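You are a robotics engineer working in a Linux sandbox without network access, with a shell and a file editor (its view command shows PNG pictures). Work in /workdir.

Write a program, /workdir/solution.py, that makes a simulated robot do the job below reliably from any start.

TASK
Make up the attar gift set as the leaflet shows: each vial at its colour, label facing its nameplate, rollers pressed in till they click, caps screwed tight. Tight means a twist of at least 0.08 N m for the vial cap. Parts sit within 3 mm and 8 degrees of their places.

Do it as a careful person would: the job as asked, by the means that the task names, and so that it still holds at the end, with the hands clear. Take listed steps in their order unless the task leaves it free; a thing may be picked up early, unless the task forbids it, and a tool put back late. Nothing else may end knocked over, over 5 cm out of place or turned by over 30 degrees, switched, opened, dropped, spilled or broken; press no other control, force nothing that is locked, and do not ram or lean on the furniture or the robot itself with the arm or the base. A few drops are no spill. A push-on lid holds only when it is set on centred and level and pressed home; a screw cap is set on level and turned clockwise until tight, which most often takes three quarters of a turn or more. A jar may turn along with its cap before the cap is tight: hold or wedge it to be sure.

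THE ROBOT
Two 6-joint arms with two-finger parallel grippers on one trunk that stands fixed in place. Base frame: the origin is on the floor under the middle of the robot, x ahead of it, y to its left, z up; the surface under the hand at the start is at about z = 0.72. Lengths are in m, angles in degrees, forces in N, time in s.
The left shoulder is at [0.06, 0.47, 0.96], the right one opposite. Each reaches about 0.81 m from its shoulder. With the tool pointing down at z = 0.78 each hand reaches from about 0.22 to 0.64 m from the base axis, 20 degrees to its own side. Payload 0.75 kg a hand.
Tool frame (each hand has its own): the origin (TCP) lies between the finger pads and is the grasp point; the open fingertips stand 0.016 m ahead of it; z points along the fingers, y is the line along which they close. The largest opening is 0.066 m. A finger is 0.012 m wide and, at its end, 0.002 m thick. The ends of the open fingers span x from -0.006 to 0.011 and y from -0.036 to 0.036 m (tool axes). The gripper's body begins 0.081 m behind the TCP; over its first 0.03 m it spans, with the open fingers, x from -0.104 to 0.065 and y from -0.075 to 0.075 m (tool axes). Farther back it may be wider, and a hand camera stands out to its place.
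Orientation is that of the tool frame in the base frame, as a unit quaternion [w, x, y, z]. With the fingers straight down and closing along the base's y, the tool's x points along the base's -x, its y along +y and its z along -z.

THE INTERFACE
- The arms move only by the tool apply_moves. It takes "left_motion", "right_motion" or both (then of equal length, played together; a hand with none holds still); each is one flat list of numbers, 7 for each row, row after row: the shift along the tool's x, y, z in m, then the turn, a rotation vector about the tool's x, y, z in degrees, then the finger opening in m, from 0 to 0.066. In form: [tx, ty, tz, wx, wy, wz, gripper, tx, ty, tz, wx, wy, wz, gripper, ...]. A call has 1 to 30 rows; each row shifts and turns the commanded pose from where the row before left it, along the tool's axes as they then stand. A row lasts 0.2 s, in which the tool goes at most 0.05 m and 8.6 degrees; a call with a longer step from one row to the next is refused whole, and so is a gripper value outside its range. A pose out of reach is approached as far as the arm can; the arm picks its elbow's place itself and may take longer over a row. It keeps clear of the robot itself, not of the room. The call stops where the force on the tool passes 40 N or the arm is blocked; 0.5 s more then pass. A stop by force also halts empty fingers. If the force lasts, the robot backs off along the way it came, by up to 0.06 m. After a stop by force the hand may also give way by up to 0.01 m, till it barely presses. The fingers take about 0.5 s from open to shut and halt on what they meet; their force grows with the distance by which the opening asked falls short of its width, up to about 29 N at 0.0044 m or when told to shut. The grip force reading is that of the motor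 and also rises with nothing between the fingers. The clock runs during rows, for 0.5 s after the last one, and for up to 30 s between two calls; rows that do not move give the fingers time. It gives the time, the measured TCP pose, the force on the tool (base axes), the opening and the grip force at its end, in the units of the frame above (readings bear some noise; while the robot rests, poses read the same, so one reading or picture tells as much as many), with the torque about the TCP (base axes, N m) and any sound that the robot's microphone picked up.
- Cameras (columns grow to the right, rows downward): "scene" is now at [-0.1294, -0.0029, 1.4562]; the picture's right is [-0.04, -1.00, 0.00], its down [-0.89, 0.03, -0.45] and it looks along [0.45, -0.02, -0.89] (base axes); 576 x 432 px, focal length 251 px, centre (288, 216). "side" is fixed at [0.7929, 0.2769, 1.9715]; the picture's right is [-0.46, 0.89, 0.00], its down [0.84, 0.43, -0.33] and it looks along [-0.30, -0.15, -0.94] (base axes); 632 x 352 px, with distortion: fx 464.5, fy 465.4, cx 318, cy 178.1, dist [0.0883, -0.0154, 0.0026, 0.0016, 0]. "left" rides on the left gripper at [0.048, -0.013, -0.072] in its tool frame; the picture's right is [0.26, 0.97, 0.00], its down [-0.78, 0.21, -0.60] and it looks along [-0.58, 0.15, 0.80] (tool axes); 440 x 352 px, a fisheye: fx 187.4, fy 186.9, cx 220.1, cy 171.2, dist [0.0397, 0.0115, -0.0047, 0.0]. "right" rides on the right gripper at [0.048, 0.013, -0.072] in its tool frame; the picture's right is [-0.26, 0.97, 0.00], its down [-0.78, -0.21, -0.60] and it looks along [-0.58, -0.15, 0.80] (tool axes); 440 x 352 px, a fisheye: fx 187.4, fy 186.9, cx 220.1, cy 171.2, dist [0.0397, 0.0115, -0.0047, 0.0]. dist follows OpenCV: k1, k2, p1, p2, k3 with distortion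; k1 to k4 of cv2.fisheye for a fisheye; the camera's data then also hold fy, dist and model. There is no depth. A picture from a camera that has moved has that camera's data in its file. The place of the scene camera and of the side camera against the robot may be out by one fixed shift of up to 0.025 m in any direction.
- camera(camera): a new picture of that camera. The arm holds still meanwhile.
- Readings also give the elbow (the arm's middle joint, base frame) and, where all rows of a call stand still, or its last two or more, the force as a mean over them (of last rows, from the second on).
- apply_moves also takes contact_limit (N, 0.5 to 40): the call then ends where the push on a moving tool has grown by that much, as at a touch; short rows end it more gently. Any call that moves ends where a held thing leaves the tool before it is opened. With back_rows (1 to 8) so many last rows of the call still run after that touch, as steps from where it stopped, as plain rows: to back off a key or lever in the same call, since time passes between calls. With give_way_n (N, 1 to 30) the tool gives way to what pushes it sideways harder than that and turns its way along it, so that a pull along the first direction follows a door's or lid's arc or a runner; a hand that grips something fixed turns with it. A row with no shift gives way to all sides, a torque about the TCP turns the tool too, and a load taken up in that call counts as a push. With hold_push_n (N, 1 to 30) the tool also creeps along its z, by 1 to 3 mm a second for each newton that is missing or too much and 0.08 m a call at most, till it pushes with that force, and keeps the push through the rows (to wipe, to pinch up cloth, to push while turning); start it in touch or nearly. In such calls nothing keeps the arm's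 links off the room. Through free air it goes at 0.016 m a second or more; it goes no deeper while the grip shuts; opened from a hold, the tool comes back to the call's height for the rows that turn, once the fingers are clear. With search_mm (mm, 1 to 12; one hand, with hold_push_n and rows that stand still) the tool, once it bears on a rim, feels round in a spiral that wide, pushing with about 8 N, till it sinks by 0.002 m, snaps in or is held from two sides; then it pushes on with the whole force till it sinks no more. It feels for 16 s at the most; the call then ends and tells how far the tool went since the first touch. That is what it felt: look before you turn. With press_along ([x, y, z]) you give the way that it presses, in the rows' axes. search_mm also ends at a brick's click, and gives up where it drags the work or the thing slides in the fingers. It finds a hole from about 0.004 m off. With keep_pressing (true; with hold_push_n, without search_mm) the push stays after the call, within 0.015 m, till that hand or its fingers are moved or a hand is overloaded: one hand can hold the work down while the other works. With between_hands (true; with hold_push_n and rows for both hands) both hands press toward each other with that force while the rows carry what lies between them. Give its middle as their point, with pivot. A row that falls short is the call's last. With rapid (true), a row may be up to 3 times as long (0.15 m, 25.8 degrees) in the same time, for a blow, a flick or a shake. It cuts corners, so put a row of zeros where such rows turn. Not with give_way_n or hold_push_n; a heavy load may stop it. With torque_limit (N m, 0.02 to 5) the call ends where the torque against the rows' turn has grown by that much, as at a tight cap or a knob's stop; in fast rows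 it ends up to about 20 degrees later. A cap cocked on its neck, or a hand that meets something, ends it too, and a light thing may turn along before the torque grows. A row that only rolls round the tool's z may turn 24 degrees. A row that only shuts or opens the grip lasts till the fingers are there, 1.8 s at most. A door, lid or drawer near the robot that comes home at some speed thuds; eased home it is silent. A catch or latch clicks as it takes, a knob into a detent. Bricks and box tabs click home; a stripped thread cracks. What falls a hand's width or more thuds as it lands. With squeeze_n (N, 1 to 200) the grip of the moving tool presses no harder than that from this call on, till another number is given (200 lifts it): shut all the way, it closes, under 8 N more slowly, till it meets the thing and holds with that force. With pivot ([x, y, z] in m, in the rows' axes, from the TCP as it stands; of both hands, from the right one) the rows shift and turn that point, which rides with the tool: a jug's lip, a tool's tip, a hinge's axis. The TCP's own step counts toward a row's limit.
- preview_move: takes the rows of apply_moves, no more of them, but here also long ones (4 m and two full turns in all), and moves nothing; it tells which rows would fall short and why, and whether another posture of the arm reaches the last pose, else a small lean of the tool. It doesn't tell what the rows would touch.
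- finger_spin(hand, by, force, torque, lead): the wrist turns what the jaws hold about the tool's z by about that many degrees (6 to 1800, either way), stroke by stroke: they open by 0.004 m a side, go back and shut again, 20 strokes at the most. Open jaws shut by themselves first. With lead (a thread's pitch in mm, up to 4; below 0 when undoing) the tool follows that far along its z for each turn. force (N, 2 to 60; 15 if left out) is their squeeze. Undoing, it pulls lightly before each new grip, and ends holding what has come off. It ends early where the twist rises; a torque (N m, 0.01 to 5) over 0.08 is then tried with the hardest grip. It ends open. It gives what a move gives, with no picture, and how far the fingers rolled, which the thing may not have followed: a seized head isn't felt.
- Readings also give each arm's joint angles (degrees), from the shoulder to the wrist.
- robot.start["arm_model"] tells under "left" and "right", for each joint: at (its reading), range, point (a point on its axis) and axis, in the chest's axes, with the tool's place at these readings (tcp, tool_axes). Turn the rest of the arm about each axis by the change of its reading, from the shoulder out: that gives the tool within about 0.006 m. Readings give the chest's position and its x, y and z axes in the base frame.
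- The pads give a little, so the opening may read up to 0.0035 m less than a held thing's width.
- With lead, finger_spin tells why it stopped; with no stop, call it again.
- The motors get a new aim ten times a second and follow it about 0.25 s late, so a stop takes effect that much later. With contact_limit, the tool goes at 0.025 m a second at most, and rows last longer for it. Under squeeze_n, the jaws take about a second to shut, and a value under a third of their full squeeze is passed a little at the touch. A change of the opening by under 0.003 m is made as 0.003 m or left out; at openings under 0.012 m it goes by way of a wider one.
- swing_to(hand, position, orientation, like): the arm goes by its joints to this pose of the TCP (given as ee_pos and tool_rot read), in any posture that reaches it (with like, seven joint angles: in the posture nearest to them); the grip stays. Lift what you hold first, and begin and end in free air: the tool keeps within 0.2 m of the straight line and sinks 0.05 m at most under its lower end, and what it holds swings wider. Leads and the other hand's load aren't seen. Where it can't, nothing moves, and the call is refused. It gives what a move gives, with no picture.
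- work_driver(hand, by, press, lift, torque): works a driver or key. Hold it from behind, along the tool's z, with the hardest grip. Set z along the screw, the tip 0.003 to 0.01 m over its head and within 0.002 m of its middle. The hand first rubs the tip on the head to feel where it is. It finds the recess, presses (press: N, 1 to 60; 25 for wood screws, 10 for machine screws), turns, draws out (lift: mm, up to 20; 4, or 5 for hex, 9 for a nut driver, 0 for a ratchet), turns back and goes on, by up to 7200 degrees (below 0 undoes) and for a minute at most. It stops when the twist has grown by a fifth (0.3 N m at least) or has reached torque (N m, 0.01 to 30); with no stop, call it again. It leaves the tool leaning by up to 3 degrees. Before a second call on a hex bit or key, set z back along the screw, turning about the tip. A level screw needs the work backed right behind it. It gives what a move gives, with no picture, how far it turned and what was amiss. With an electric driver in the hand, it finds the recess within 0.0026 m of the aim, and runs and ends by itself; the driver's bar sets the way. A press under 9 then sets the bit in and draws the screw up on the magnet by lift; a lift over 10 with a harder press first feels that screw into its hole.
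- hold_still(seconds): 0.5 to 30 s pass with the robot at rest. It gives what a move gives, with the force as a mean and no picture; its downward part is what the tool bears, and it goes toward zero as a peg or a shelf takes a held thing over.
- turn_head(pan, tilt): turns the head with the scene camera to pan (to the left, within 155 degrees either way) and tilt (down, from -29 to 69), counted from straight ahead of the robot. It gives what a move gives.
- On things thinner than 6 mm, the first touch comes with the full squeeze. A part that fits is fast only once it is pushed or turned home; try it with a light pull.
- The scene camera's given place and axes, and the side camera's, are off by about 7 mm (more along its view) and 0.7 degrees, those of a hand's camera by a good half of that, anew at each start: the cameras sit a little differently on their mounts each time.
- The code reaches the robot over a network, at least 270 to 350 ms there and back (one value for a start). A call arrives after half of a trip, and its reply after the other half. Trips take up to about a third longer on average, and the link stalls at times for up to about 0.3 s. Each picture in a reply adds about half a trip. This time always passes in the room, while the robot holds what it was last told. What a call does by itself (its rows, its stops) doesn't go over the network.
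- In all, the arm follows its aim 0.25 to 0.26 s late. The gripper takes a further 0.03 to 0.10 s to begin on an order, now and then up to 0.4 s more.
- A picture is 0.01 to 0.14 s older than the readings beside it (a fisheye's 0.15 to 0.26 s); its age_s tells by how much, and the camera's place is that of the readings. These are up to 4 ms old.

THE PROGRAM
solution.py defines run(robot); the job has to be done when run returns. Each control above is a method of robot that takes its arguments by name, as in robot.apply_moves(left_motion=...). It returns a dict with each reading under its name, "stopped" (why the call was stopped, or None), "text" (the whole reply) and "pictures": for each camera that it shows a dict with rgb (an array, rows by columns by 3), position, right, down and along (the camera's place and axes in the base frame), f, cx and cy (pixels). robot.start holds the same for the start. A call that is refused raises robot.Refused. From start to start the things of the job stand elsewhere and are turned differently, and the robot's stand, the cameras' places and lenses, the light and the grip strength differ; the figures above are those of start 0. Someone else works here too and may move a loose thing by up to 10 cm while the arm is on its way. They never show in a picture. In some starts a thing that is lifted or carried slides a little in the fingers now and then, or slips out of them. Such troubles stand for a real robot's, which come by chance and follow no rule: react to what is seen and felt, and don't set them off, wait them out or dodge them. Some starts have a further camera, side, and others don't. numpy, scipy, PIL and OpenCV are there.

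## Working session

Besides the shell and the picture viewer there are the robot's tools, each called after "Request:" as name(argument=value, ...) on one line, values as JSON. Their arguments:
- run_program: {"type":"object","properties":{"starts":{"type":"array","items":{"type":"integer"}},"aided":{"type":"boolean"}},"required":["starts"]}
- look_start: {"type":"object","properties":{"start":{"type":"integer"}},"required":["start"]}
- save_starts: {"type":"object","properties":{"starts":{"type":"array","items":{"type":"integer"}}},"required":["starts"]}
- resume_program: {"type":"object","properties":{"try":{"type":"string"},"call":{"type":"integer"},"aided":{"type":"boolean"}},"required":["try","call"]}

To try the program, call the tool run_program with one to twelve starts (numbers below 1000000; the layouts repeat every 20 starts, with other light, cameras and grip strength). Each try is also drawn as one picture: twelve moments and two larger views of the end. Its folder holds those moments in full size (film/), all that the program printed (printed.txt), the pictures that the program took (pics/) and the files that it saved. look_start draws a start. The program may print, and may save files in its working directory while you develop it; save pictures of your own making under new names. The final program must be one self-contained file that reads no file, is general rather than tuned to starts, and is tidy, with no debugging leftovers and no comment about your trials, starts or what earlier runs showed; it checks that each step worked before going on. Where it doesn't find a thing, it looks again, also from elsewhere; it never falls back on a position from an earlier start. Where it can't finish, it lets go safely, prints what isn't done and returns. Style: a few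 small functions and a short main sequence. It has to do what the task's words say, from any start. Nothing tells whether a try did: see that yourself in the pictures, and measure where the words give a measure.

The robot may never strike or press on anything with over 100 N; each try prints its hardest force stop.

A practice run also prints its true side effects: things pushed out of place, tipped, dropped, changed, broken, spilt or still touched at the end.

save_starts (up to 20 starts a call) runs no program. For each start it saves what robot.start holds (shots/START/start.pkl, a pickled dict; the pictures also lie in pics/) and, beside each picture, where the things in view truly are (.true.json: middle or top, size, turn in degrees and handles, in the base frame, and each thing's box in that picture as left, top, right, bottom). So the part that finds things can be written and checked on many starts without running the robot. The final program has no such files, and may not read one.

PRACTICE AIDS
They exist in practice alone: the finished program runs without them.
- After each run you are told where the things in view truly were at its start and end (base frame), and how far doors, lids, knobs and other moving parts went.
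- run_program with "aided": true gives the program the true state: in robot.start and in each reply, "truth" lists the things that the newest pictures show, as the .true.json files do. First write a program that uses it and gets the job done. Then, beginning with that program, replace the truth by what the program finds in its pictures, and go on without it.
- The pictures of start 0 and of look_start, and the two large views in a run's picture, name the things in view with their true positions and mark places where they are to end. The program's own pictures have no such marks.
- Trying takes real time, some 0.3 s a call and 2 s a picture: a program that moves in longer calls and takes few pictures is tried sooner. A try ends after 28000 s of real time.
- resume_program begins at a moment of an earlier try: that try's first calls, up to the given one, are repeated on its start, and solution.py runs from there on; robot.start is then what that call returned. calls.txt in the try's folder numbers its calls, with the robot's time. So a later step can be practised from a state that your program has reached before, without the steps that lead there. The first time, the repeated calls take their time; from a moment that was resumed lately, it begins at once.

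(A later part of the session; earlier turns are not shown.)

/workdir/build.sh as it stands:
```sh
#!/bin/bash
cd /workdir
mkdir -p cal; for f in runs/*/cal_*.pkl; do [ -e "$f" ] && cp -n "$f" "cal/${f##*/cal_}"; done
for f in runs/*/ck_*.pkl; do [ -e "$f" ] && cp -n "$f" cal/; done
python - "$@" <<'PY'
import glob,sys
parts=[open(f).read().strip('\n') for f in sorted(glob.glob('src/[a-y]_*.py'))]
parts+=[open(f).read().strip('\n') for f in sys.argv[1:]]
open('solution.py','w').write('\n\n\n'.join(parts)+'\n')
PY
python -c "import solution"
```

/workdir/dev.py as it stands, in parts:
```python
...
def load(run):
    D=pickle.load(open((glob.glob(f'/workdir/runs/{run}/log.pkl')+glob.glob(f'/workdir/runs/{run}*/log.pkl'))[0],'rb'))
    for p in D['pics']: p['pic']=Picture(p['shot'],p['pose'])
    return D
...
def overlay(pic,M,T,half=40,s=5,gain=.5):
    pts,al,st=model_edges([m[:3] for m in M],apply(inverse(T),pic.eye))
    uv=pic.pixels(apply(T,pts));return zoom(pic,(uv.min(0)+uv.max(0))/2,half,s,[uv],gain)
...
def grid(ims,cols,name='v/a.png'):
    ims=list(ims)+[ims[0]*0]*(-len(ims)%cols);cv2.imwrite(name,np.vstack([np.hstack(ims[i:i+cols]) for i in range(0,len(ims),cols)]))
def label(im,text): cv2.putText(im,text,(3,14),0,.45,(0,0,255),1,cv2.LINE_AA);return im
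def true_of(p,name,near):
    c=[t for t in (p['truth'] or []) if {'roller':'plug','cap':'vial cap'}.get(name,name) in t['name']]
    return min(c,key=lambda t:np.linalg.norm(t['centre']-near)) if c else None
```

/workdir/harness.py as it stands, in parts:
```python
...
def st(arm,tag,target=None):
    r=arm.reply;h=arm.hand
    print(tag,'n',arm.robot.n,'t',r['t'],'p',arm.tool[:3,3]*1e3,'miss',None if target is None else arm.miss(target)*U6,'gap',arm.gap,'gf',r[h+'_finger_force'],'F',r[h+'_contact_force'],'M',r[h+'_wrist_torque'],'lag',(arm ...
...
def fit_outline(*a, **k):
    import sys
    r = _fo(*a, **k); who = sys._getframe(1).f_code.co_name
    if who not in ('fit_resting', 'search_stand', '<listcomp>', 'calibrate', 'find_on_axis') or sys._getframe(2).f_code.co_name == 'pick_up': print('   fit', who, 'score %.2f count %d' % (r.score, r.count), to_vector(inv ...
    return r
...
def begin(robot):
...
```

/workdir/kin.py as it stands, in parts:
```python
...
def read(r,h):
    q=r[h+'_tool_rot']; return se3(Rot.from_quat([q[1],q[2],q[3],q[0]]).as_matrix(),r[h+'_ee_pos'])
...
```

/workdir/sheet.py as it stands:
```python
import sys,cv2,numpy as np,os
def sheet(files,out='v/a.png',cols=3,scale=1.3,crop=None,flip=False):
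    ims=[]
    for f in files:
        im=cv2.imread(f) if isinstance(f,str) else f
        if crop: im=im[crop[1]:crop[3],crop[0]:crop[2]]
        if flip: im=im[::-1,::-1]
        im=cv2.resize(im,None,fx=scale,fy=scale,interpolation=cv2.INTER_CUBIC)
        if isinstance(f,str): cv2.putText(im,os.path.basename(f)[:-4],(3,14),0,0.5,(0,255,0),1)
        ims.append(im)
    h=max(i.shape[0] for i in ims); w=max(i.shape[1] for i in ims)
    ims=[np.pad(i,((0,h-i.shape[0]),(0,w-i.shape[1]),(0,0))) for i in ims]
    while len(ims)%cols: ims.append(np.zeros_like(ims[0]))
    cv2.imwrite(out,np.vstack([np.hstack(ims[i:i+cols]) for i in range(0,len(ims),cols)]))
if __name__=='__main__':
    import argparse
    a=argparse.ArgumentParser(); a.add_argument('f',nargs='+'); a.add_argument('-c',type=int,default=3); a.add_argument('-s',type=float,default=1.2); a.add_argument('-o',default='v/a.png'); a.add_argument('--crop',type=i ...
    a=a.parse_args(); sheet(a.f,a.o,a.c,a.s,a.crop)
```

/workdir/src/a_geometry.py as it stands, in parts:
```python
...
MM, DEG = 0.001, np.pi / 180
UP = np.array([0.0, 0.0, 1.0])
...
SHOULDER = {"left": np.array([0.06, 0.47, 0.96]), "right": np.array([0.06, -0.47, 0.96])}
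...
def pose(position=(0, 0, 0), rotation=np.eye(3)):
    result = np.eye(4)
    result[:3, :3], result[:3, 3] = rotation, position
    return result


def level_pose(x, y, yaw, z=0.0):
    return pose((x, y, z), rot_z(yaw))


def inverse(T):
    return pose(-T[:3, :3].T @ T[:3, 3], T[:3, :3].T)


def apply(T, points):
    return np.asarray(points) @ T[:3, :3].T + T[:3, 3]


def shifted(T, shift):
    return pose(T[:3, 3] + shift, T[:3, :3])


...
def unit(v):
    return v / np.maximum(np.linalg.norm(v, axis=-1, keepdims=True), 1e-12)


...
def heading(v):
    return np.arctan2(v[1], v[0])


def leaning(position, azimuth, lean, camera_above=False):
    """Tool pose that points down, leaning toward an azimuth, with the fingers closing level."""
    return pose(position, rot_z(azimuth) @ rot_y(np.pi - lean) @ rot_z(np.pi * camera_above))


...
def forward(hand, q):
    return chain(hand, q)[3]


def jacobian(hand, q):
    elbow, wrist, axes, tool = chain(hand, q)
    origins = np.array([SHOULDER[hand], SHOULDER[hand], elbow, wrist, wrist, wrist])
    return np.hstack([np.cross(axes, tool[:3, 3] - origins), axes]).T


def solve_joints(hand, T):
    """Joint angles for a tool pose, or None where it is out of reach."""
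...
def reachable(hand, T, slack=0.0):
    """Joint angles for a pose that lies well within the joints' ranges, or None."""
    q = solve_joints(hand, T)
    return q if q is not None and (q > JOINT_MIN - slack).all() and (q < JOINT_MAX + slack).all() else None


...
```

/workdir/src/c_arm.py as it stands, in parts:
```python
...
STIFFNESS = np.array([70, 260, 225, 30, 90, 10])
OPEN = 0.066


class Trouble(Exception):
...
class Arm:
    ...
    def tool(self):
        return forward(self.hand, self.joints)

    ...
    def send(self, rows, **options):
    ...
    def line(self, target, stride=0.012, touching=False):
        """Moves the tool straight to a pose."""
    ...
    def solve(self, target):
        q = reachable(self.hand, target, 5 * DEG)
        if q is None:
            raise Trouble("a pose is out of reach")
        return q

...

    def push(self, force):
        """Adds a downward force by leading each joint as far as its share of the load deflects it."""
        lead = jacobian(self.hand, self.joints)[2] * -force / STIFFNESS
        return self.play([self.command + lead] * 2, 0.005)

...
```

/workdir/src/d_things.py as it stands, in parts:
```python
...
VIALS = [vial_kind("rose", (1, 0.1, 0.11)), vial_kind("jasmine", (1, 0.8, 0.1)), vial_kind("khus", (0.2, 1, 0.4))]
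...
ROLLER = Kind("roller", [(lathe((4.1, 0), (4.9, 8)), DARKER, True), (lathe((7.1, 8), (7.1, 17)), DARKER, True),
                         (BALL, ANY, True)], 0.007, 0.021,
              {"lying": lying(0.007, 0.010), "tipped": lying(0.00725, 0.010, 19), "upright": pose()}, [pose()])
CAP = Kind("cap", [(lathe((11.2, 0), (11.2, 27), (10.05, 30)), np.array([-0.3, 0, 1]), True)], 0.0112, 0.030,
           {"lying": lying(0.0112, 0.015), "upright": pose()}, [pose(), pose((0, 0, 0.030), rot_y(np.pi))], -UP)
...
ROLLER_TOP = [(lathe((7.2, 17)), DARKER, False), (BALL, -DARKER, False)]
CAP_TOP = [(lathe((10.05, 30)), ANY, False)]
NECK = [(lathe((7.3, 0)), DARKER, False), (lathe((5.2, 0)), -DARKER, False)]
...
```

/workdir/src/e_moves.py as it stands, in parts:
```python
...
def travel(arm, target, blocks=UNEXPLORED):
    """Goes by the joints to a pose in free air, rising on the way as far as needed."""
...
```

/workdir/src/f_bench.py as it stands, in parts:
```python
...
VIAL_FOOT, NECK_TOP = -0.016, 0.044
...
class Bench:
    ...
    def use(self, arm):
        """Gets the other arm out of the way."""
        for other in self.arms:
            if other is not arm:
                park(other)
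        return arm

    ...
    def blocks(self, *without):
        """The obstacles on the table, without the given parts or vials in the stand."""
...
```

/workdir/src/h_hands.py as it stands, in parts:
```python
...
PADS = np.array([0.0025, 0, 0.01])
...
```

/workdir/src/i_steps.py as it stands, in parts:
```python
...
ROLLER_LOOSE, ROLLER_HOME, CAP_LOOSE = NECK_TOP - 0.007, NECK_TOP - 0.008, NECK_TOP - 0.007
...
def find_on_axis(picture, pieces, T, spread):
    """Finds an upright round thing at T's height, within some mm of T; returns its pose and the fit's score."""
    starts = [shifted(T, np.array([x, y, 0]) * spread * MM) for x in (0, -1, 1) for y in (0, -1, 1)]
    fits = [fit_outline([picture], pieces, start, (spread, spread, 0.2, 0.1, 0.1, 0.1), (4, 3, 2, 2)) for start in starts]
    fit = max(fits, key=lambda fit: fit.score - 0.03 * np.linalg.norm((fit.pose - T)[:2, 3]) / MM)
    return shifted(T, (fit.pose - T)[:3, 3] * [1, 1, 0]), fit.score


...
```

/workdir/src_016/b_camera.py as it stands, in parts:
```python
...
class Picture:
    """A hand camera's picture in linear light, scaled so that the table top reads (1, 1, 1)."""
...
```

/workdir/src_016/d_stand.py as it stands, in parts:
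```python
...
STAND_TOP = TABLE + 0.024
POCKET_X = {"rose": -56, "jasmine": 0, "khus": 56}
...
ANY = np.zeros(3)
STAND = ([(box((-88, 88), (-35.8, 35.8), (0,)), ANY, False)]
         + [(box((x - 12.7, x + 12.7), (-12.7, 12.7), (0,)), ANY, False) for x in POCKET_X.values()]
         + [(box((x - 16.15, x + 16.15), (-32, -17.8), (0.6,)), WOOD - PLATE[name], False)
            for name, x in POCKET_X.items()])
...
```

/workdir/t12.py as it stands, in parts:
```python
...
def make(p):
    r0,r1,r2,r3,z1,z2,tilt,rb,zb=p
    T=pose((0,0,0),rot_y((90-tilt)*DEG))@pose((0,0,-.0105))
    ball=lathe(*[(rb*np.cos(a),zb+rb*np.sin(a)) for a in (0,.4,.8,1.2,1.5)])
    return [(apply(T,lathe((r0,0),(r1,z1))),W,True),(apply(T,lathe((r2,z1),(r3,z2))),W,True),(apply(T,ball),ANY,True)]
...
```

```bash
cd /workdir && python - <<'E'
f='/workdir/src/c_arm.py';s=open(f).read()
s=s.replace('''    def push(self, force):''','''    def glide(self, *shifts):
        """Shifts the command without any turn, giving way: the kind of move that the arm repeats exactly."""
        start, rows = forward(self.hand, self.command), []
        gain = jacobian(self.hand, self.joints)[:3] @ np.linalg.inv(jacobian(self.hand, self.command))[:, :3]
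        shifts = np.linalg.solve(gain, np.transpose(shifts)).T
        for shift in shifts:
            count = int(np.linalg.norm(shift) / STRIDE) + 1
            rows += [[*(shift @ start[:3, :3] / count), 0, 0, 0, self.opening]] * count
        self.command = solve_joints(self.hand, shifted(start, shifts.sum(0)))
        return self.send(rows, give_way_n=30)

    def push(self, force):''').replace('OPEN = 0.066\n','OPEN = 0.066\nSTRIDE = 0.004\n')
open(f,'w').write(s)
E
cat > exp.py <<'E'
def main(robot):
    global STRIDE
    bench, extra = begin(robot)
    for arm in bench.arms:
        bench.use(arm); sg = 1 if arm.hand == 'left' else -1
        for lean, turn, cam, p in ((55, 30, True, (0.33, -0.05 * sg, 0.85)), (65, -50, True, (0.38, 0.03 * sg, 0.85)), (0, 0, False, (0.33, 0.03 * sg, 0.85))):
            p = np.array(p); T = leaning(p, heading(p - SHOULDER[arm.hand]) + turn * DEG, lean * DEG, cam)
            if reachable(arm.hand, T) is None: print('no'); continue
            out = unit((p - SHOULDER[arm.hand]) * [1, 1, 0]); aside = 0.004 * (out + np.cross(UP, out))
            tip = apply(inverse(T), apply(T, PADS) - (0.0125 if lean else 0.038) * UP); goal = apply(T, tip)
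            print(arm.hand, lean, solve_joints(arm.hand, T) / DEG)
            for variant, STRIDE in (('on', 0.004), ('again', 0.004), ('on', 0.002), ('again', 0.002)):
                travel(arm, shifted(T, 0.04 * UP + 0.03 * aside / 0.004), bench.blocks()); arm.line(shifted(T, 0.012 * UP))
                h, errors = 0.004, []
                for k in range(4):
                    miss = goal + h * UP - apply(arm.tool, tip); errors.append(miss * 1e3)
                    if k and np.hypot(*miss[:2]) < 0.3 * MM: break
                    arm.glide(0.024 * UP + aside + miss, -aside - 0.008 * UP, -0.016 * UP)
                miss = goal - apply(arm.tool, tip)
                if variant == 'on': arm.glide(miss * UP)
                else: arm.glide(0.024 * UP + aside + miss, -aside - 0.008 * UP, -0.016 * UP)
                at = (goal - apply(arm.tool, tip)) * 1e3; arm.glide(-0.005 * UP)
                print('  ', variant, STRIDE, 'lat', np.array([np.hypot(*e[:2]) for e in errors]), 'rim', at, 'deep', (goal - apply(arm.tool, tip)) * 1e3, 'rot', arm.miss(T)[3:] / DEG)
E
./build.sh harness.py exp.py
```

```text
(no output)
```

Request:
resume_program(try="022_start1", call=202, aided=true)

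```text
start 1: the program ran to its end; ended at 1051 s after 187 calls; force stops 0; side effects: none; picture: runs/030_start1/film.png
truly, at the start (base frame, m): attar gift stand middle [0.475, 0.044, 0.732], turned -45.0 degrees; rose attar vial middle [0.51, -0.096, 0.75], turned -142.0 degrees; jasmine attar vial middle [0.462, -0.224, 0.75], turned -19.0 degrees; khus attar vial middle [0.478, -0.174, 0.75], turned 129.0 degrees; vial cap middle [0.272, 0.041, 0.731], turned 58.0 degrees; vial cap middle [0.306, 0.203, 0.731], turned 168.0 degrees; roller plug middle [0.372, 0.171, 0.727], turned 130.0 degrees; vial cap middle [0.368, 0.337, 0.731], turned 107.0 degrees
truly, at the end (base frame, m): attar gift stand middle [0.336, -0.051, 0.732], turned 0.0 degrees; rose attar vial middle [0.281, -0.051, 0.758], turned -1.0 degrees; jasmine attar vial middle [0.337, -0.051, 0.758], turned 0.0 degrees; khus attar vial middle [0.393, -0.051, 0.758], turned 0.0 degrees; roller plug middle [0.6, 0.071, 0.727], turned -115.0 degrees; vial cap middle [0.272, 0.041, 0.731], turned 58.0 degrees; roller plug middle [0.572, 0.205, 0.727], turned -78.0 degrees; vial cap middle [0.306, 0.203, 0.731], turned 168.0 degrees; roller plug middle [0.372, 0.171, 0.727], turned 130.0 degrees; vial cap middle [0.368, 0.337, 0.731], turned 107.0 degrees; leaflet middle [0.742, -0.054, 0.853], turned -94.0 degrees
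1.21  0.57] rot [-1.67  0.9   0.05]
   again 0.002 lat [1.93 2.43 0.51 0.54] rim [-0.87 -0.87 -2.9 ] deep [-0.58 -0.4   2.24] rot [-1.64  0.89 -0.02]
```

```bash
cd /workdir && cut -c1-190 runs/030_start1/out.txt | head -40
```

```text
restore 0.0002828427124746075 /workdir/cal/ck_405.0000_0.4003_0.4726_0.9807_0.3962_-0.0495_0.8189.pkl 405.0
left 55 [-72.99  36.82  94.91  88.59  32.1   65.62]
   on 0.004 lat [1.67 2.93 0.67 0.45] rim [ 0.32  0.5  -0.15] deep [0.26 0.28 5.22] rot [ 1.55  0.76 -0.61]
   again 0.004 lat [1.26 1.36 0.47 0.1 ] rim [ 0.54  0.35 -0.81] deep [0.39 0.11 4.84] rot [ 0.76  0.19 -0.26]
   on 0.002 lat [1.64 2.87 0.31 0.46] rim [0.58 0.18 0.26] deep [0.51 0.04 5.01] rot [ 1.41  0.62 -0.28]
   again 0.002 lat [1.49 2.68 0.32 0.15] rim [0.39 0.32 0.71] deep [ 0.15 -0.    5.9 ] rot [ 1.51  0.57 -0.3 ]
left 65 [-36.01  40.46  95.3  -86.51  57.31 -50.21]
   on 0.004 lat [3.94 2.13 0.7  0.44] rim [ 0.8  -0.24  1.04] deep [ 0.94 -0.49  6.26] rot [ 1.15  1.47 -0.62]
   again 0.004 lat [1.7  2.1  1.11 0.57] rim [0.46 0.16 0.5 ] deep [0.58 0.06 5.14] rot [ 0.92  1.57 -0.  ]
   on 0.002 lat [3.   2.64 1.48 0.5 ] rim [-0.32  0.26 -0.59] deep [-0.08 -0.05  5.94] rot [1.29 2.11 0.21]
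   again 0.002 lat [3.33 2.55 1.33 0.92] rim [ 0.58 -0.74  1.42] deep [ 0.83 -0.86  6.37] rot [0.69 1.33 0.06]
left 0 [-58.47  39.01  71.61   0.    69.38  -0.  ]
   on 0.004 lat [3.64 2.1  0.77 0.55] rim [-0.65  1.44 -2.68] deep [-0.72  1.34  1.93] rot [ 1.64  1.33 -0.17]
   again 0.004 lat [2.68 3.82 1.24 0.66] rim [-0.3   1.8  -3.93] deep [-0.26  1.46  1.14] rot [ 1.5   1.02 -0.21]
   on 0.002 lat [3.08 2.73 1.78 0.79] rim [ 0.1  -1.65 -0.98] deep [-0.55 -0.23  0.62] rot [1.47 1.01 0.06]
   again 0.002 lat [2.81 3.03 0.72 1.07] rim [-2.    0.88 -3.45] deep [-1.9   1.12  0.41] rot [1.85 1.35 0.  ]
right 55 [52.13 36.82 94.91 88.59 32.1  65.62]
   on 0.004 lat [4.69 3.03 0.31 0.22] rim [0.18 0.45 2.07] deep [0.22 0.34 6.14] rot [-1.66  0.95 -0.07]
   again 0.004 lat [4.61 1.81 0.1 ] rim [-0.91  0.91  0.79] deep [-0.89  0.8   5.8 ] rot [-0.61  0.13  0.03]
   on 0.002 lat [2.92 2.28 1.38 1.14] rim [0.57 0.91 0.92] deep [0.15 0.66 5.3 ] rot [-1.36  0.83 -0.07]
   again 0.002 lat [1.28 1.55 0.54 0.58] rim [-0.31 -1.04  0.22] deep [-0.11 -1.35  5.17] rot [-0.65  0.58 -0.16]
right 65 [ 71.93  40.46  95.3  -86.51  57.31 -50.21]
   on 0.004 lat [1.94 2.53 0.61 0.45] rim [ 0.5  -0.13 -0.67] deep [0.58 0.29 4.81] rot [-1.35  0.33 -0.09]
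   again 0.004 lat [1.19 2.56 0.89 0.94] rim [-0.03  0.37  0.2 ] deep [0.25 0.6  5.53] rot [-1.49  0.31 -0.04]
   on 0.002 lat [2.85 2.57 0.97 0.3 ] rim [0.13 0.15 0.74] deep [0.53 0.36 5.63] rot [-1.83  0.24  0.17]
   again 0.002 lat [2.48 2.26 0.75 0.81] rim [0.1  0.67 1.06] deep [0.32 0.67 5.71] rot [-1.61  0.26  0.08]
right 0 [58.47 39.01 71.61 -0.   69.38  0.  ]
   on 0.004 lat [1.23 2.6  1.11 0.72] rim [-1.11 -2.24 -3.66] deep [-1.48 -1.94  1.05] rot [-1.18  1.04  0.34]
   again 0.004 lat [3.62 2.83 0.06] rim [-0.43 -0.7  -3.09] deep [-0.76 -1.43 -0.28] rot [-1.67  1.01 -0.13]
   on 0.002 lat [3.78 3.15 0.09] rim [-0.44 -0.64 -3.64] deep [-0.64 -1.21  0.57] rot [-1.67  0.9   0.05]
   again 0.002 lat [1.93 2.43 0.51 0.54] rim [-0.87 -0.87 -2.9 ] deep [-0.58 -0.4   2.24] rot [-1.64  0.89 -0.02]
```

```bash
cd /workdir && cat > t31.py <<'E'
from dev import *
KIND={k.name:k for k in VIALS+[ROLLER,CAP]}
ims=[]
for run,ns in (('022_start3',(160,162,174)),('022_start4',(105,107,139,142,161,251,253)),('022_start12',None)):
    D=load(run);P=[p for p in D['pics'] if p['tag'].startswith('seat_vial') and (ns is None or p['n'] in ns)]
    for p in P[:5] if ns is None else P:
        T=p['tool']@p['held'];t=true_of(p,p['kind'],T[:3,3])
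        im=overlay(p['pic'],KIND[p['kind']].pieces,T,62,2,gain=.4);ims.append(label(im,'%s n%d tilt %s dz %.1f'%(run[9:],p['n'],t['tilt'],(t['centre'][2]-apply(T,(0,0,.03))[2])*1e3)))
grid(ims,5)
E
python t31.py;  grep -a "PLAN\|held\|edge out\|tilt_in\|TROUBLE\|fit stand" runs/022_start12/out.txt | cut -c1-130 | awk '/roller/{exit} {print}' | tail -48
```

```text
   fit stand n78 est [340.11  -0.63 732.  ] tilt 0 yaw 42 true-est [-3.11 -1.37  0.  ] tilt 0 yaw 41.0
   held rose n78 est [299.89 -40.74 796.1 ] tilt 1 yaw 43 true-est [-3.89  0.74 -4.1 ] tilt 2 yaw 42.0
      n81 edge out -5.0 side -1.0 z 0.2 Fz 8.4
      n82 edge out 2.4 side -2.0 z -0.5 Fz -4.1
      n83 edge out 1.9 side -1.9 z -9.9 Fz 2.5
      n84 edge out -0.1 side -0.8 z -11.9 Fz 9.8
    tilt_in rose MISSED
   fit stand n87 est [339.64  -0.27 732.  ] tilt 0 yaw 43 true-est [-3.64 -1.73  0.  ] tilt 0 yaw 41.0
   held rose n87 est [298.57 -38.02 795.89] tilt 0 yaw 43 true-est [-3.57  0.02 -3.89] tilt 2 yaw 42.0
      n99 edge out -6.1 side 0.7 z 1.3 Fz 5.6
      n100 edge out 2.1 side -0.5 z 1.7 Fz -4.4
      n101 edge out 3.0 side -0.9 z -9.3 Fz 1.7
      n102 edge out 1.9 side -0.7 z -11.9 Fz 8.5
    tilt_in rose OK
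PLAN jasmine right final pitch 0 cost 0.0  [ 0.5  -0.19  0.72] [ 0.34 -0.    0.74] cam z -0.00 0.00
   held jasmine n124 est [ 502.05 -192.2   783.76] tilt 1 yaw 45 true-est [-6.05 -0.8   1.24] tilt 0 yaw 44.0
   fit stand n126 est [340.31  -4.04 732.  ] tilt 0 yaw 43 true-est [-5.31  0.04  0.  ] tilt 0 yaw 42.0
   held jasmine n126 est [338.92  -2.26 794.05] tilt 1 yaw 43 true-est [-4.92  0.26 -2.05] tilt 0 yaw 41.0
      n130 edge out -5.4 side -0.3 z -1.8 Fz 8.8
      n131 edge out 0.7 side -0.2 z -3.0 Fz -4.0
      n132 edge out 0.5 side -0.8 z -10.6 Fz 4.6
      n133 edge out -0.5 side 0.4 z -14.2 Fz 4.4
    tilt_in jasmine OK
PLAN khus right final pitch 10 cost 0.3  [ 0.5  -0.14  0.72] [0.38 0.03 0.74] cam z -0.17 -0.17
   held khus n159 est [ 498.48 -139.09  784.29] tilt 1 yaw 98 true-est [-5.48 -1.91  0.71] tilt 0 yaw 98.0
   fit stand n161 est [341.62  -3.61 732.  ] tilt 0 yaw 43 true-est [-5.62 -1.39  0.  ] tilt 0 yaw 42.0
   held khus n161 est [380.21  34.76 795.15] tilt 0 yaw 43 true-est [-4.21 -1.76 -1.15] tilt 1 yaw 43.0
      n173 edge out -3.6 side 1.6 z -1.4 Fz 1.7
      n174 edge out 2.2 side -0.1 z -1.1 Fz -2.9
      n175 edge out -0.5 side 2.3 z -1.6 Fz 7.9
      n176 edge out 5.8 side -0.4 z -2.1 Fz -5.0
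      n177 edge out 6.3 side -0.7 z -7.0 Fz 6.1
    tilt_in khus MISSED
   fit stand n180 est [342.8   -7.99 732.  ] tilt 0 yaw 42 true-est [-9.8  -5.01  0.  ] tilt 0 yaw 41.0
   held khus n180 est [378.89  35.39 794.85] tilt 0 yaw 44 true-est [-3.89 -1.39 -0.85] tilt 1 yaw 43.0
      n187 edge out -5.1 side 1.7 z -0.8 Fz 3.2
      n188 edge out -0.0 side 1.0 z -1.0 Fz -4.6
      n189 edge out -3.9 side 3.6 z -1.0 Fz 11.8
      n190 edge out 0.9 side 2.0 z -1.0 Fz -3.6
      n191 edge out -3.2 side 5.3 z -1.3 Fz 11.8
    tilt_in khus MISSED
   fit stand n194 est [344.05  -8.11 732.  ] tilt 0 yaw 41 true-est [-6.05 -1.89  0.  ] tilt 0 yaw 40.0
   held khus n194 est [383.71  31.59 795.52] tilt 0 yaw 42 true-est [-4.71 -1.59 -1.52] tilt 1 yaw 41.0
      n200 edge out 0.1 side -1.4 z -6.3 Fz 1.4
      n201 edge out 7.1 side -3.5 z -6.6 Fz -3.7
      n202 edge out 8.2 side -3.9 z -10.5 Fz 5.1
      n203 edge out 8.0 side -3.1 z -14.4 Fz 7.5
    tilt_in khus OK
```

View /workdir/v/a.png

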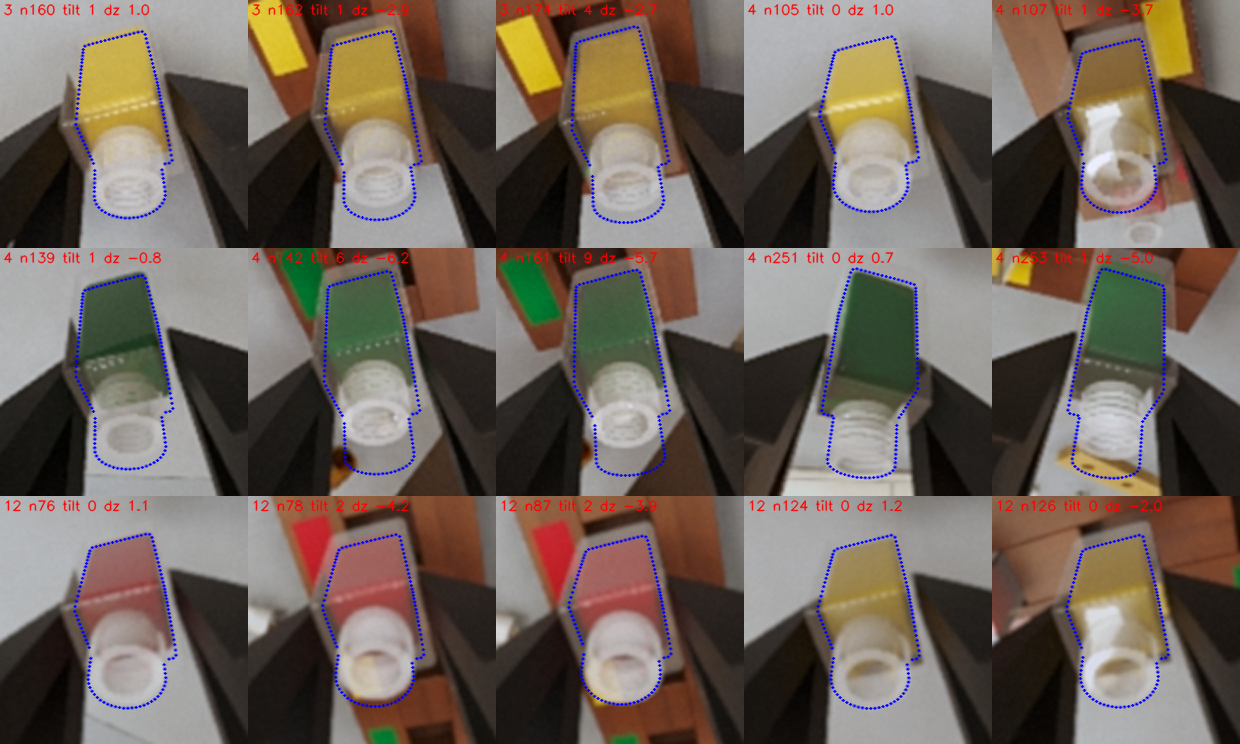

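```bash
cd /workdir && cat > t32.py <<'E'
from dev import *
import os
KIND={k.name:k for k in VIALS+[ROLLER,CAP]}
def gather(runs,tags,name):
    if os.path.exists(name): return pickle.load(open(name,'rb'))
    out=[]
    for run in runs:
        D=pickle.load(open(f'runs/{run}/log.pkl','rb'))
        for p in D['pics']:
            if p['tag'].startswith(tags): out.append(dict(p,run=run))
    pickle.dump(out,open(name,'wb'));return out
R22=['022_start%d'%s for s in (1,3,4,5,6,7,12)]
if __name__=='__main__':
  P=gather(R22,('seat_vial',),'v/heldv.pkl')
  for p in P: p['pic']=Picture(p['shot'],p['pose'])
  first={}
  for i,p in enumerate(P):
    if i==0 or P[i-1]['run']!=p['run'] or P[i-1]['kind']!=p['kind'] or p['n']-P[i-1]['n']>40: h0=p['held']
    p['h0']=h0
  ring=[(c+[0,0,.06],s,False) for c,s,_ in NECK]
  def trial(tag,make,sigma,slides,reaches=(5,3,2,2),show=False):
    E=[];ims=[]
    for p in P:
        kind=KIND[p['kind']];M=make(kind);tool=p['tool']
        pieces=[(apply(p['h0'],c)-PADS,s,o) for c,s,o in M]
        fits=[fit_outline([p['pic']],pieces,shifted(tool@pose(PADS),-s*MM*UP),sigma,reaches) for s in slides]
        f=max(fits,key=lambda f:f.score);T=f.pose@pose(-PADS)@p['h0'];mid=apply(T,(0,0,.03));t=true_of(p,p['kind'],mid)
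        e=(t['centre']-mid)*1e3;rel=np.zeros(2)*np.nan
        ts=true_of(p,'stand',mid)
        if np.linalg.norm(mid[:2]-p['stand'][:2,3])<.07:
            fs=fit_outline([p['pic']],STAND,level_pose(*p['stand'][:2,3],ts['yaw']*DEG,STAND_TOP),(4,4,.5,.3,.3,3),(7,5,3,2,2),[apply(T,1.15*kind.hull)])
            if fs.score>.6: rel=e[:2]-(ts['centre'][:2]-fs.pose[:2,3])*1e3
        E.append([*rel,e[2],np.arccos(min(T[2,2],1))/DEG-t['tilt'],f.score])
        if show: print(p['run'],p['n'],p['kind'],np.array(E[-1]),t['tilt']);ims.append(label(overlay(p['pic'],M,T,62,2,gain=.4),'%s n%d %.2f dz %.1f'%(p['run'][9:],p['n'],f.score,e[2])))
    E=np.array(E);print(tag,'mean',np.nanmean(E,0),'sd',np.nanstd(E,0),'max',np.nanmax(abs(E-np.nanmedian(E,0)),0),'min score %.2f'%E[:,4].min())
    return E,ims
  S=(1.5,.3,1.5,.7,3,.7);SL=(0,2,4,6,8)
  trial('old',lambda k:k.pieces,S,SL)
  trial('ring+neck',lambda k:k.pieces+ring,S,SL)
  E,ims=trial('ring',lambda k:k.pieces[:1]+ring,S,SL)
  trial('mouth',lambda k:k.pieces+ring[1:],S,SL)
  grid([ims for ims in trial('ring',lambda k:k.pieces[:1]+ring,S,SL,show=True)[1]][:0] or [np.zeros((9,9,3))],1) if 0 else None
E
python t32.py
```

```text
old mean [ 0.25 -0.08  1.66  1.43  0.73] sd [1.81 1.72 2.19 1.99 0.09] max [4.91 6.11 5.67 5.56 0.21] min score 0.51
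ring+neck mean [0.5  0.   0.58 0.34 0.76] sd [1.72 1.64 1.26 1.14 0.08] max [5.65 5.59 5.77 5.01 0.19] min score 0.57
ring mean [ 0.46 -0.03  0.8   0.4   0.7 ] sd [1.74 1.65 1.37 1.1  0.07] max [5.68 5.84 5.37 3.6  0.16] min score 0.56
mouth mean [0.51 0.02 0.79 0.48 0.72] sd [1.73 1.67 1.23 1.29 0.08] max [5.69 5.77 4.65 5.04 0.18] min score 0.55
```

```bash
cd /workdir && python - <<'E'
s=open('t32.py').read()
s=s.replace("""            fs=fit_outline([p['pic']],STAND,level_pose(*p['stand'][:2,3],ts['yaw']*DEG,STAND_TOP),(4,4,.5,.3,.3,3),(7,5,3,2,2),[apply(T,1.15*kind.hull)])
""","""            if 'fs' not in p: p['fs']=max([fit_outline([p['pic']],STAND,level_pose(*p['stand'][:2,3],ts['yaw']*DEG,STAND_TOP)@level_pose(x*MM,y*MM,0),(4,4,.5,.3,.3,3),(5,3,2,2),[apply(T,1.15*kind.hull)]) for x in (-5,0,5) for y in(-5,0,5)],key=lambda f:f.count)
            fs=p['fs']
""")
s=s[:s.index("  trial('old'")]+"""  E,ims=trial('ring+neck',lambda k:k.pieces+ring,S,SL,show=True)
  grid([ims[i] for i in np.argsort(-abs(E[:,2]-.5)-abs(E[:,3])/2)[:15]],5)
"""
open('t32.py','w').write(s)
E
python t32.py
```

```text
022_start1 69 rose [ nan  nan 0.66 0.37 0.87] 0
022_start1 71 rose [-0.89  1.03 -0.07  0.19  0.72] 1
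022_start1 99 jasmine [ nan  nan 1.92 0.81 0.75] 0
022_start1 101 jasmine [-0.16  1.24 -0.75  0.5   0.72] 4
022_start1 131 khus [ nan  nan 1.76 0.54 0.87] 0
022_start1 133 khus [-0.47 -0.66  0.6  -0.36  0.85] 1
022_start1 188 khus [ nan  nan 1.07 0.32 0.89] 0
022_start1 190 khus [-0.55 -0.16  0.92 -0.6   0.86] 1
022_start3 120 rose [  nan   nan -0.13  0.18  0.81] 0
022_start3 122 rose [-1.23  1.36 -0.93  0.69  0.77] 0
022_start3 160 jasmine [  nan   nan  0.46 -0.23  0.79] 1
022_start3 162 jasmine [ 1.79  0.99 -0.77 -0.17  0.78] 1
022_start3 174 jasmine [ 1.09  0.56 -0.87 -0.8   0.75] 4
022_start3 187 jasmine [ 1.38  1.24 -1.06 -0.72  0.74] 4
022_start3 198 jasmine [ 1.67  1.79 -1.47 -1.54  0.78] 4
022_start3 226 khus [ nan  nan 0.06 0.78 0.91] 0
022_start4 74 rose [ nan  nan 1.91 0.37 0.72] 0
022_start4 76 rose [-0.66 -1.28  0.35  0.06  0.72] 1
022_start4 105 jasmine [ nan  nan 1.68 0.14 0.76] 0
022_start4 107 jasmine [ 0.06  0.03 -1.35 -0.37  0.81] 1
022_start4 139 khus [  nan   nan  1.58 -0.73  0.71] 1
022_start4 142 khus [0.66 0.13 0.08 0.37 0.83] 6
022_start4 161 khus [-0.22  0.27  0.22  0.42  0.84] 9
022_start4 180 khus [ 0.02  1.47 -0.01  0.12  0.86] 9
022_start4 251 khus [ nan  nan 3.37 2.76 0.59] 0
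022_start4 253 khus [0.92 1.16 0.13 0.85 0.7 ] 1
022_start4 267 khus [ 2.4   1.9   0.17 -0.44  0.72] 1
022_start4 279 khus [ 2.54  1.44  0.94 -4.73  0.69] 9
022_start4 344 khus [ nan  nan 0.67 0.21 0.83] 0
022_start4 346 khus [ 1.03  0.27 -0.08  3.    0.67] 0
022_start5 67 rose [ nan  nan 0.99 0.29 0.83] 0
022_start5 69 rose [ 0.11 -0.43  0.72  0.65  0.72] 0
022_start5 104 jasmine [ nan  nan 6.06 3.53 0.62] 0
022_start5 106 jasmine [ 0.08 -0.78  2.5   1.26  0.57] 1
022_start5 169 jasmine [ nan  nan 1.62 0.17 0.67] 0
022_start5 171 jasmine [-0.88 -0.32  0.91 -0.1   0.63] 2
022_start5 199 khus [ nan  nan 1.94 2.63 0.84] 0
022_start5 202 khus [ 0.18  0.82 -0.53  0.31  0.88] 3
022_start6 66 rose [  nan   nan -0.07  0.22  0.79] 0
022_start6 68 rose [ 0.63 -0.91 -0.32  0.12  0.78] 1
022_start6 142 jasmine [ nan  nan 0.17 0.64 0.73] 0
022_start6 144 jasmine [-0.45 -0.28  1.74  3.55  0.57] 3
022_start6 182 khus [  nan   nan -0.19  0.38  0.89] 0
022_start6 184 khus [0.8  0.51 0.8  0.72 0.86] 0
022_start7 73 rose [ nan  nan 0.63 0.23 0.83] 0
022_start7 75 rose [-1.17 -1.85  0.54  0.19  0.73] 0
022_start7 107 jasmine [  nan   nan -0.06  0.49  0.74] 0
022_start7 109 jasmine [ 0.65 -0.54 -0.15  0.89  0.74] 0
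022_start7 140 khus [ nan  nan 0.75 0.41 0.85] 0
022_start7 142 khus [ 0.86  0.94 -0.41  0.62  0.75] 0
022_start7 154 khus [1.34 0.01 1.14 0.09 0.75] 1
022_start12 76 rose [ nan  nan 2.76 0.13 0.82] 0
022_start12 78 rose [-2.3   0.9  -0.25 -0.52  0.72] 2
022_start12 87 rose [-1.36  0.63 -0.39  0.36  0.68] 2
022_start12 124 jasmine [ nan  nan 2.56 0.41 0.83] 0
022_start12 126 jasmine [-0.11  0.97 -0.54  0.27  0.76] 0
022_start12 159 khus [ nan  nan 1.61 0.28 0.78] 0
022_start12 161 khus [ 0.81 -0.83 -0.05  0.24  0.65] 1
022_start12 180 khus [ 1.69 -0.16 -0.17 -0.05  0.74] 1
022_start12 194 khus [ 1.01 -0.03 -0.68  0.08  0.66] 1
ring+neck mean [0.32 0.33 0.58 0.34 0.76] sd [1.09 0.9  1.26 1.14 0.08] max [2.48 2.12 5.77 5.01 0.19] min score 0.57
```

View /workdir/v/a.png

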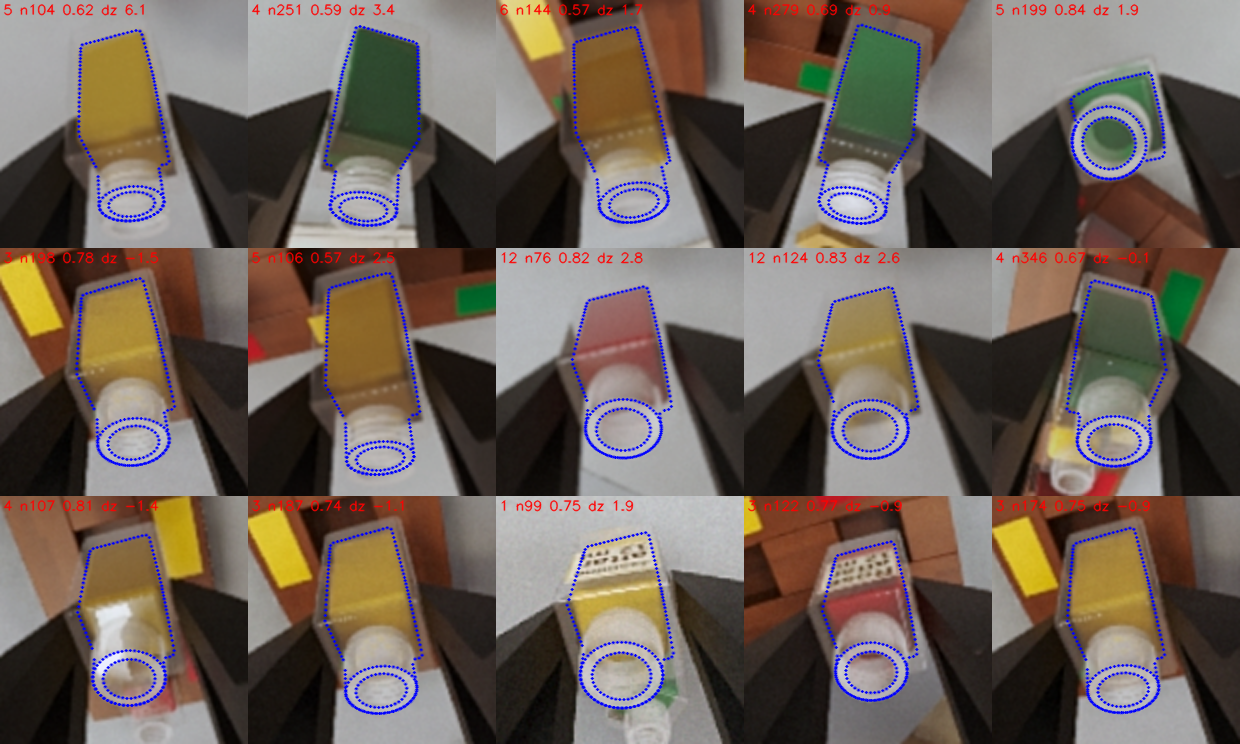

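```bash
cd /workdir && cat > t33.py <<'E'
from t32 import *
P=gather(R22,('sight_neck',),'v/heldr.pkl')
for i,p in enumerate(P):
    p['pic']=Picture(p['shot'],p['pose'])
    if i==0 or P[i-1]['run']!=p['run'] or p['n']-P[i-1]['n']>22: h0=p['held'];p['first']=True
    p['h0']=h0
    T=p['tool']@h0;v=true_of(p,'attar vial',T[:3,3]+.04*unit(p['tool'][:3,2]*[1,1,0]));p['v']=v
    vial=[k for k in VIALS if k.name in v['name']][0]
    B=p['stand']@pose((POCKET_X[vial.name]*MM,0,NECK_TOP if p['kind']=='roller' else ROLLER_HOME))
    p['neck'],p['ns']=find_on_axis(p['pic'],NECK if p['kind']=='roller' else ROLLER_TOP,B,2)
def trial(tag,M,sigma,slides,reaches=(5,3,2,2),show=False,kindname='roller',lam=0):
    E=[]
    for p in P:
        if p['kind']!=kindname: continue
        kind=KIND[p['kind']];tool=p['tool']
        pieces=[(apply(p['h0'],c)-PADS,s,o) for c,s,o in M];st=tool@pose(PADS)
        fits=[fit_outline([p['pic']],pieces,shifted(st,-s*MM*UP),sigma,reaches) for s in slides]
        f=max(fits,key=lambda f:f.score-lam*abs(f.pose[2,3]-st[2,3])*1e3);T=f.pose@pose(-PADS)@p['h0'];mid=apply(T,(0,0,kind.length/2));t=true_of(p,p['kind'],mid)
        e=(t['centre']-mid)*1e3;rel=e[:2]-(p['v']['centre'][:2]-p['neck'][:2,3])*1e3;fw=unit(tool[:3,2]*[1,1,0])[:2]
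        E.append([rel@fw,rel@[-fw[1],fw[0]],e[2],np.arccos(min(T[2,2],1))/DEG-t['tilt'],f.score])
        if show: print(p['run'],p['n'],'F' if 'first' in p else ' ',np.array(E[-1]),t['tilt'],'slide %.1f neck %.2f'%((st[2,3]-f.pose[2,3])*1e3,p['ns']),'raw dz %.1f'%((t['centre'][2]-apply(tool@p['h0'],(0,0,kind.length/2))[2])*1e3))
    E=np.array(E);print(tag,'mean',np.nanmean(E,0),'sd',np.nanstd(E,0),'max',np.nanmax(abs(E-np.nanmedian(E,0)),0),'min score %.2f'%E[:,4].min())
trial('old',ROLLER_TOP,(.8,.4,.3,.3,1.2,.3),(0,))
trial('wide',ROLLER_TOP,(1.5,.3,1.5,.5,1.5,.5),(0,2,4,6),show=True)
trial('wide lam',ROLLER_TOP,(1.5,.3,1.5,.5,1.5,.5),(0,2,4,6),lam=.03)
trial('disc',ROLLER_TOP[:1],(1.5,.3,1.5,.5,1.5,.5),(0,2,4,6))
trial('all',ROLLER_TOP+[(ROLLER.pieces[1][0],ANY,False)],(1.5,.3,1.5,.5,4,.5),(0,2,4,6))
trial('cap',CAP_TOP,(1.5,.3,1.5,.5,1.5,.5),(0,2,4,6),kindname='cap',show=True)
E
python t33.py
```

```text
old mean [ 0.05  0.44 -0.56 -1.83  0.75] sd [2.22 1.42 1.11 2.95 0.09] max [10.66  7.12  2.45  8.91  0.2 ] min score 0.56
022_start1 285 F [ 0.39 -0.67 -0.81 -0.13  0.83] 1 slide -0.5 neck 0.95 raw dz -0.4
022_start1 297   [ 1.19 -0.45 -0.57 -6.59  0.76] 7 slide -0.9 neck 0.97 raw dz 0.3
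022_start1 308   [ 0.95  0.2   0.36 -7.54  0.83] 9 slide 0.4 neck 0.97 raw dz 0.0
022_start1 320   [ 1.48 -0.31 -1.25 -9.3   0.78] 10 slide -0.7 neck 0.97 raw dz -0.6
022_start1 393 F [-0.21 -0.15  1.38  0.41  0.56] 0 slide 0.2 neck 0.77 raw dz 1.1
022_start4 378 F [-0.87  0.29  0.63  1.9   0.9 ] 1 slide 0.6 neck 0.85 raw dz -0.0
022_start4 395   [-1.16  0.58  1.19 -0.83  0.83] 2 slide 1.1 neck 0.92 raw dz 0.1
022_start4 408   [-0.9   0.4   1.3  -2.2   0.88] 3 slide 0.4 neck 0.68 raw dz 0.8
022_start4 422   [-1.7   1.02  1.17 -1.44  0.9 ] 4 slide 0.9 neck 0.74 raw dz 0.2
022_start4 522 F [-1.63  1.5   2.99 -0.37  0.8 ] 1 slide 1.0 neck 0.91 raw dz 2.0
022_start4 594 F [-0.88  0.89  1.65  0.9   1.  ] 1 slide 1.7 neck 0.68 raw dz -0.1
022_start4 643 F [-0.14  0.53  0.26 -0.72  0.69] 2 slide -0.6 neck 0.83 raw dz 0.8
022_start6 250 F [ 1.09  0.45 -1.32  2.04  0.88] 2 slide 2.0 neck 0.98 raw dz -3.5
022_start6 266   [ 0.82  0.03 -1.37 -6.52  0.93] 7 slide 1.5 neck 0.85 raw dz -3.0
022_start6 281   [ 1.27 -0.68 -0.79 -6.48  1.  ] 8 slide 1.5 neck 0.79 raw dz -2.3
022_start6 294   [ 0.46  0.41 -0.75 -6.66  0.95] 8 slide 1.5 neck 0.87 raw dz -2.4
022_start6 406 F [-0.66 -0.16 -0.65  0.4   0.76] 1 slide 0.2 neck 0.88 raw dz -0.9
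022_start6 442 F [-0.82  0.86  1.97  0.7   0.93] 1 slide 2.2 neck 0.85 raw dz -0.3
022_start6 456   [-1.02  0.69  1.   -0.    0.85] 1 slide 1.5 neck 0.95 raw dz -0.6
022_start6 469   [-0.59 -0.45  0.92 -0.94  0.8 ] 2 slide 1.2 neck 0.90 raw dz -0.4
022_start6 480   [-0.36  0.1   0.46 -2.29  0.81] 4 slide 1.4 neck 0.97 raw dz -1.1
022_start7 209 F [-0.14  0.54 -0.57  1.19  0.61] 0 slide -0.1 neck 0.85 raw dz -0.5
022_start7 227   [-1.28  0.78 -0.27 -0.5   0.69] 1 slide -0.4 neck 0.95 raw dz 0.1
022_start7 243   [-0.7   1.19  0.4  -0.54  0.8 ] 1 slide 0.8 neck 0.95 raw dz -0.5
022_start7 259   [-0.18  0.74 -0.65 -1.08  0.67] 3 slide -0.5 neck 0.97 raw dz -0.2
022_start12 227 F [-10.93   7.37   1.56  -0.6    0.75] 1 slide 0.7 neck 0.46 raw dz 0.8
022_start12 388 F [-1.27 -0.43  2.78  0.25  0.8 ] 1 slide 2.3 neck 0.86 raw dz 0.4
022_start12 604 F [-0.11  0.17  0.89 -0.41  0.8 ] 1 slide 0.1 neck 0.76 raw dz 0.8
wide mean [-0.64  0.55  0.43 -1.69  0.81] sd [2.17 1.43 1.18 3.06 0.11] max [10.45  6.96  2.56  8.73  0.25] min score 0.56
wide lam mean [-0.64  0.55  0.44 -1.69  0.81] sd [2.14 1.42 1.14 3.05 0.11] max [10.65  6.96  2.58  8.63  0.25] min score 0.56
disc mean [ 0.22  0.37 -0.33 -1.57  0.91] sd [2.2  1.41 1.15 2.64 0.13] max [10.7   7.13  3.08  7.2   0.41] min score 0.59
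all mean [ 0.06  0.47 -0.1   1.69  0.84] sd [2.15 1.41 1.04 4.57 0.09] max [10.87  6.99  2.   10.37  0.2 ] min score 0.63
022_start4 696 F [-0.87  0.34 -0.45  0.52  1.  ] 0 slide 0.4 neck 0.83 raw dz -0.9
022_start4 817 F [ 0.58  0.81  0.6  -0.03  0.95] 2 slide 0.5 neck 0.79 raw dz 0.1
022_start4 973 F [-0.21  0.99  0.28 -1.18  1.  ] 2 slide 1.2 neck 0.95 raw dz -0.9
cap mean [-0.17  0.71  0.14 -0.23  0.98] sd [0.59 0.27 0.44 0.71 0.02] max [0.79 0.47 0.73 1.15 0.05] min score 0.95
```

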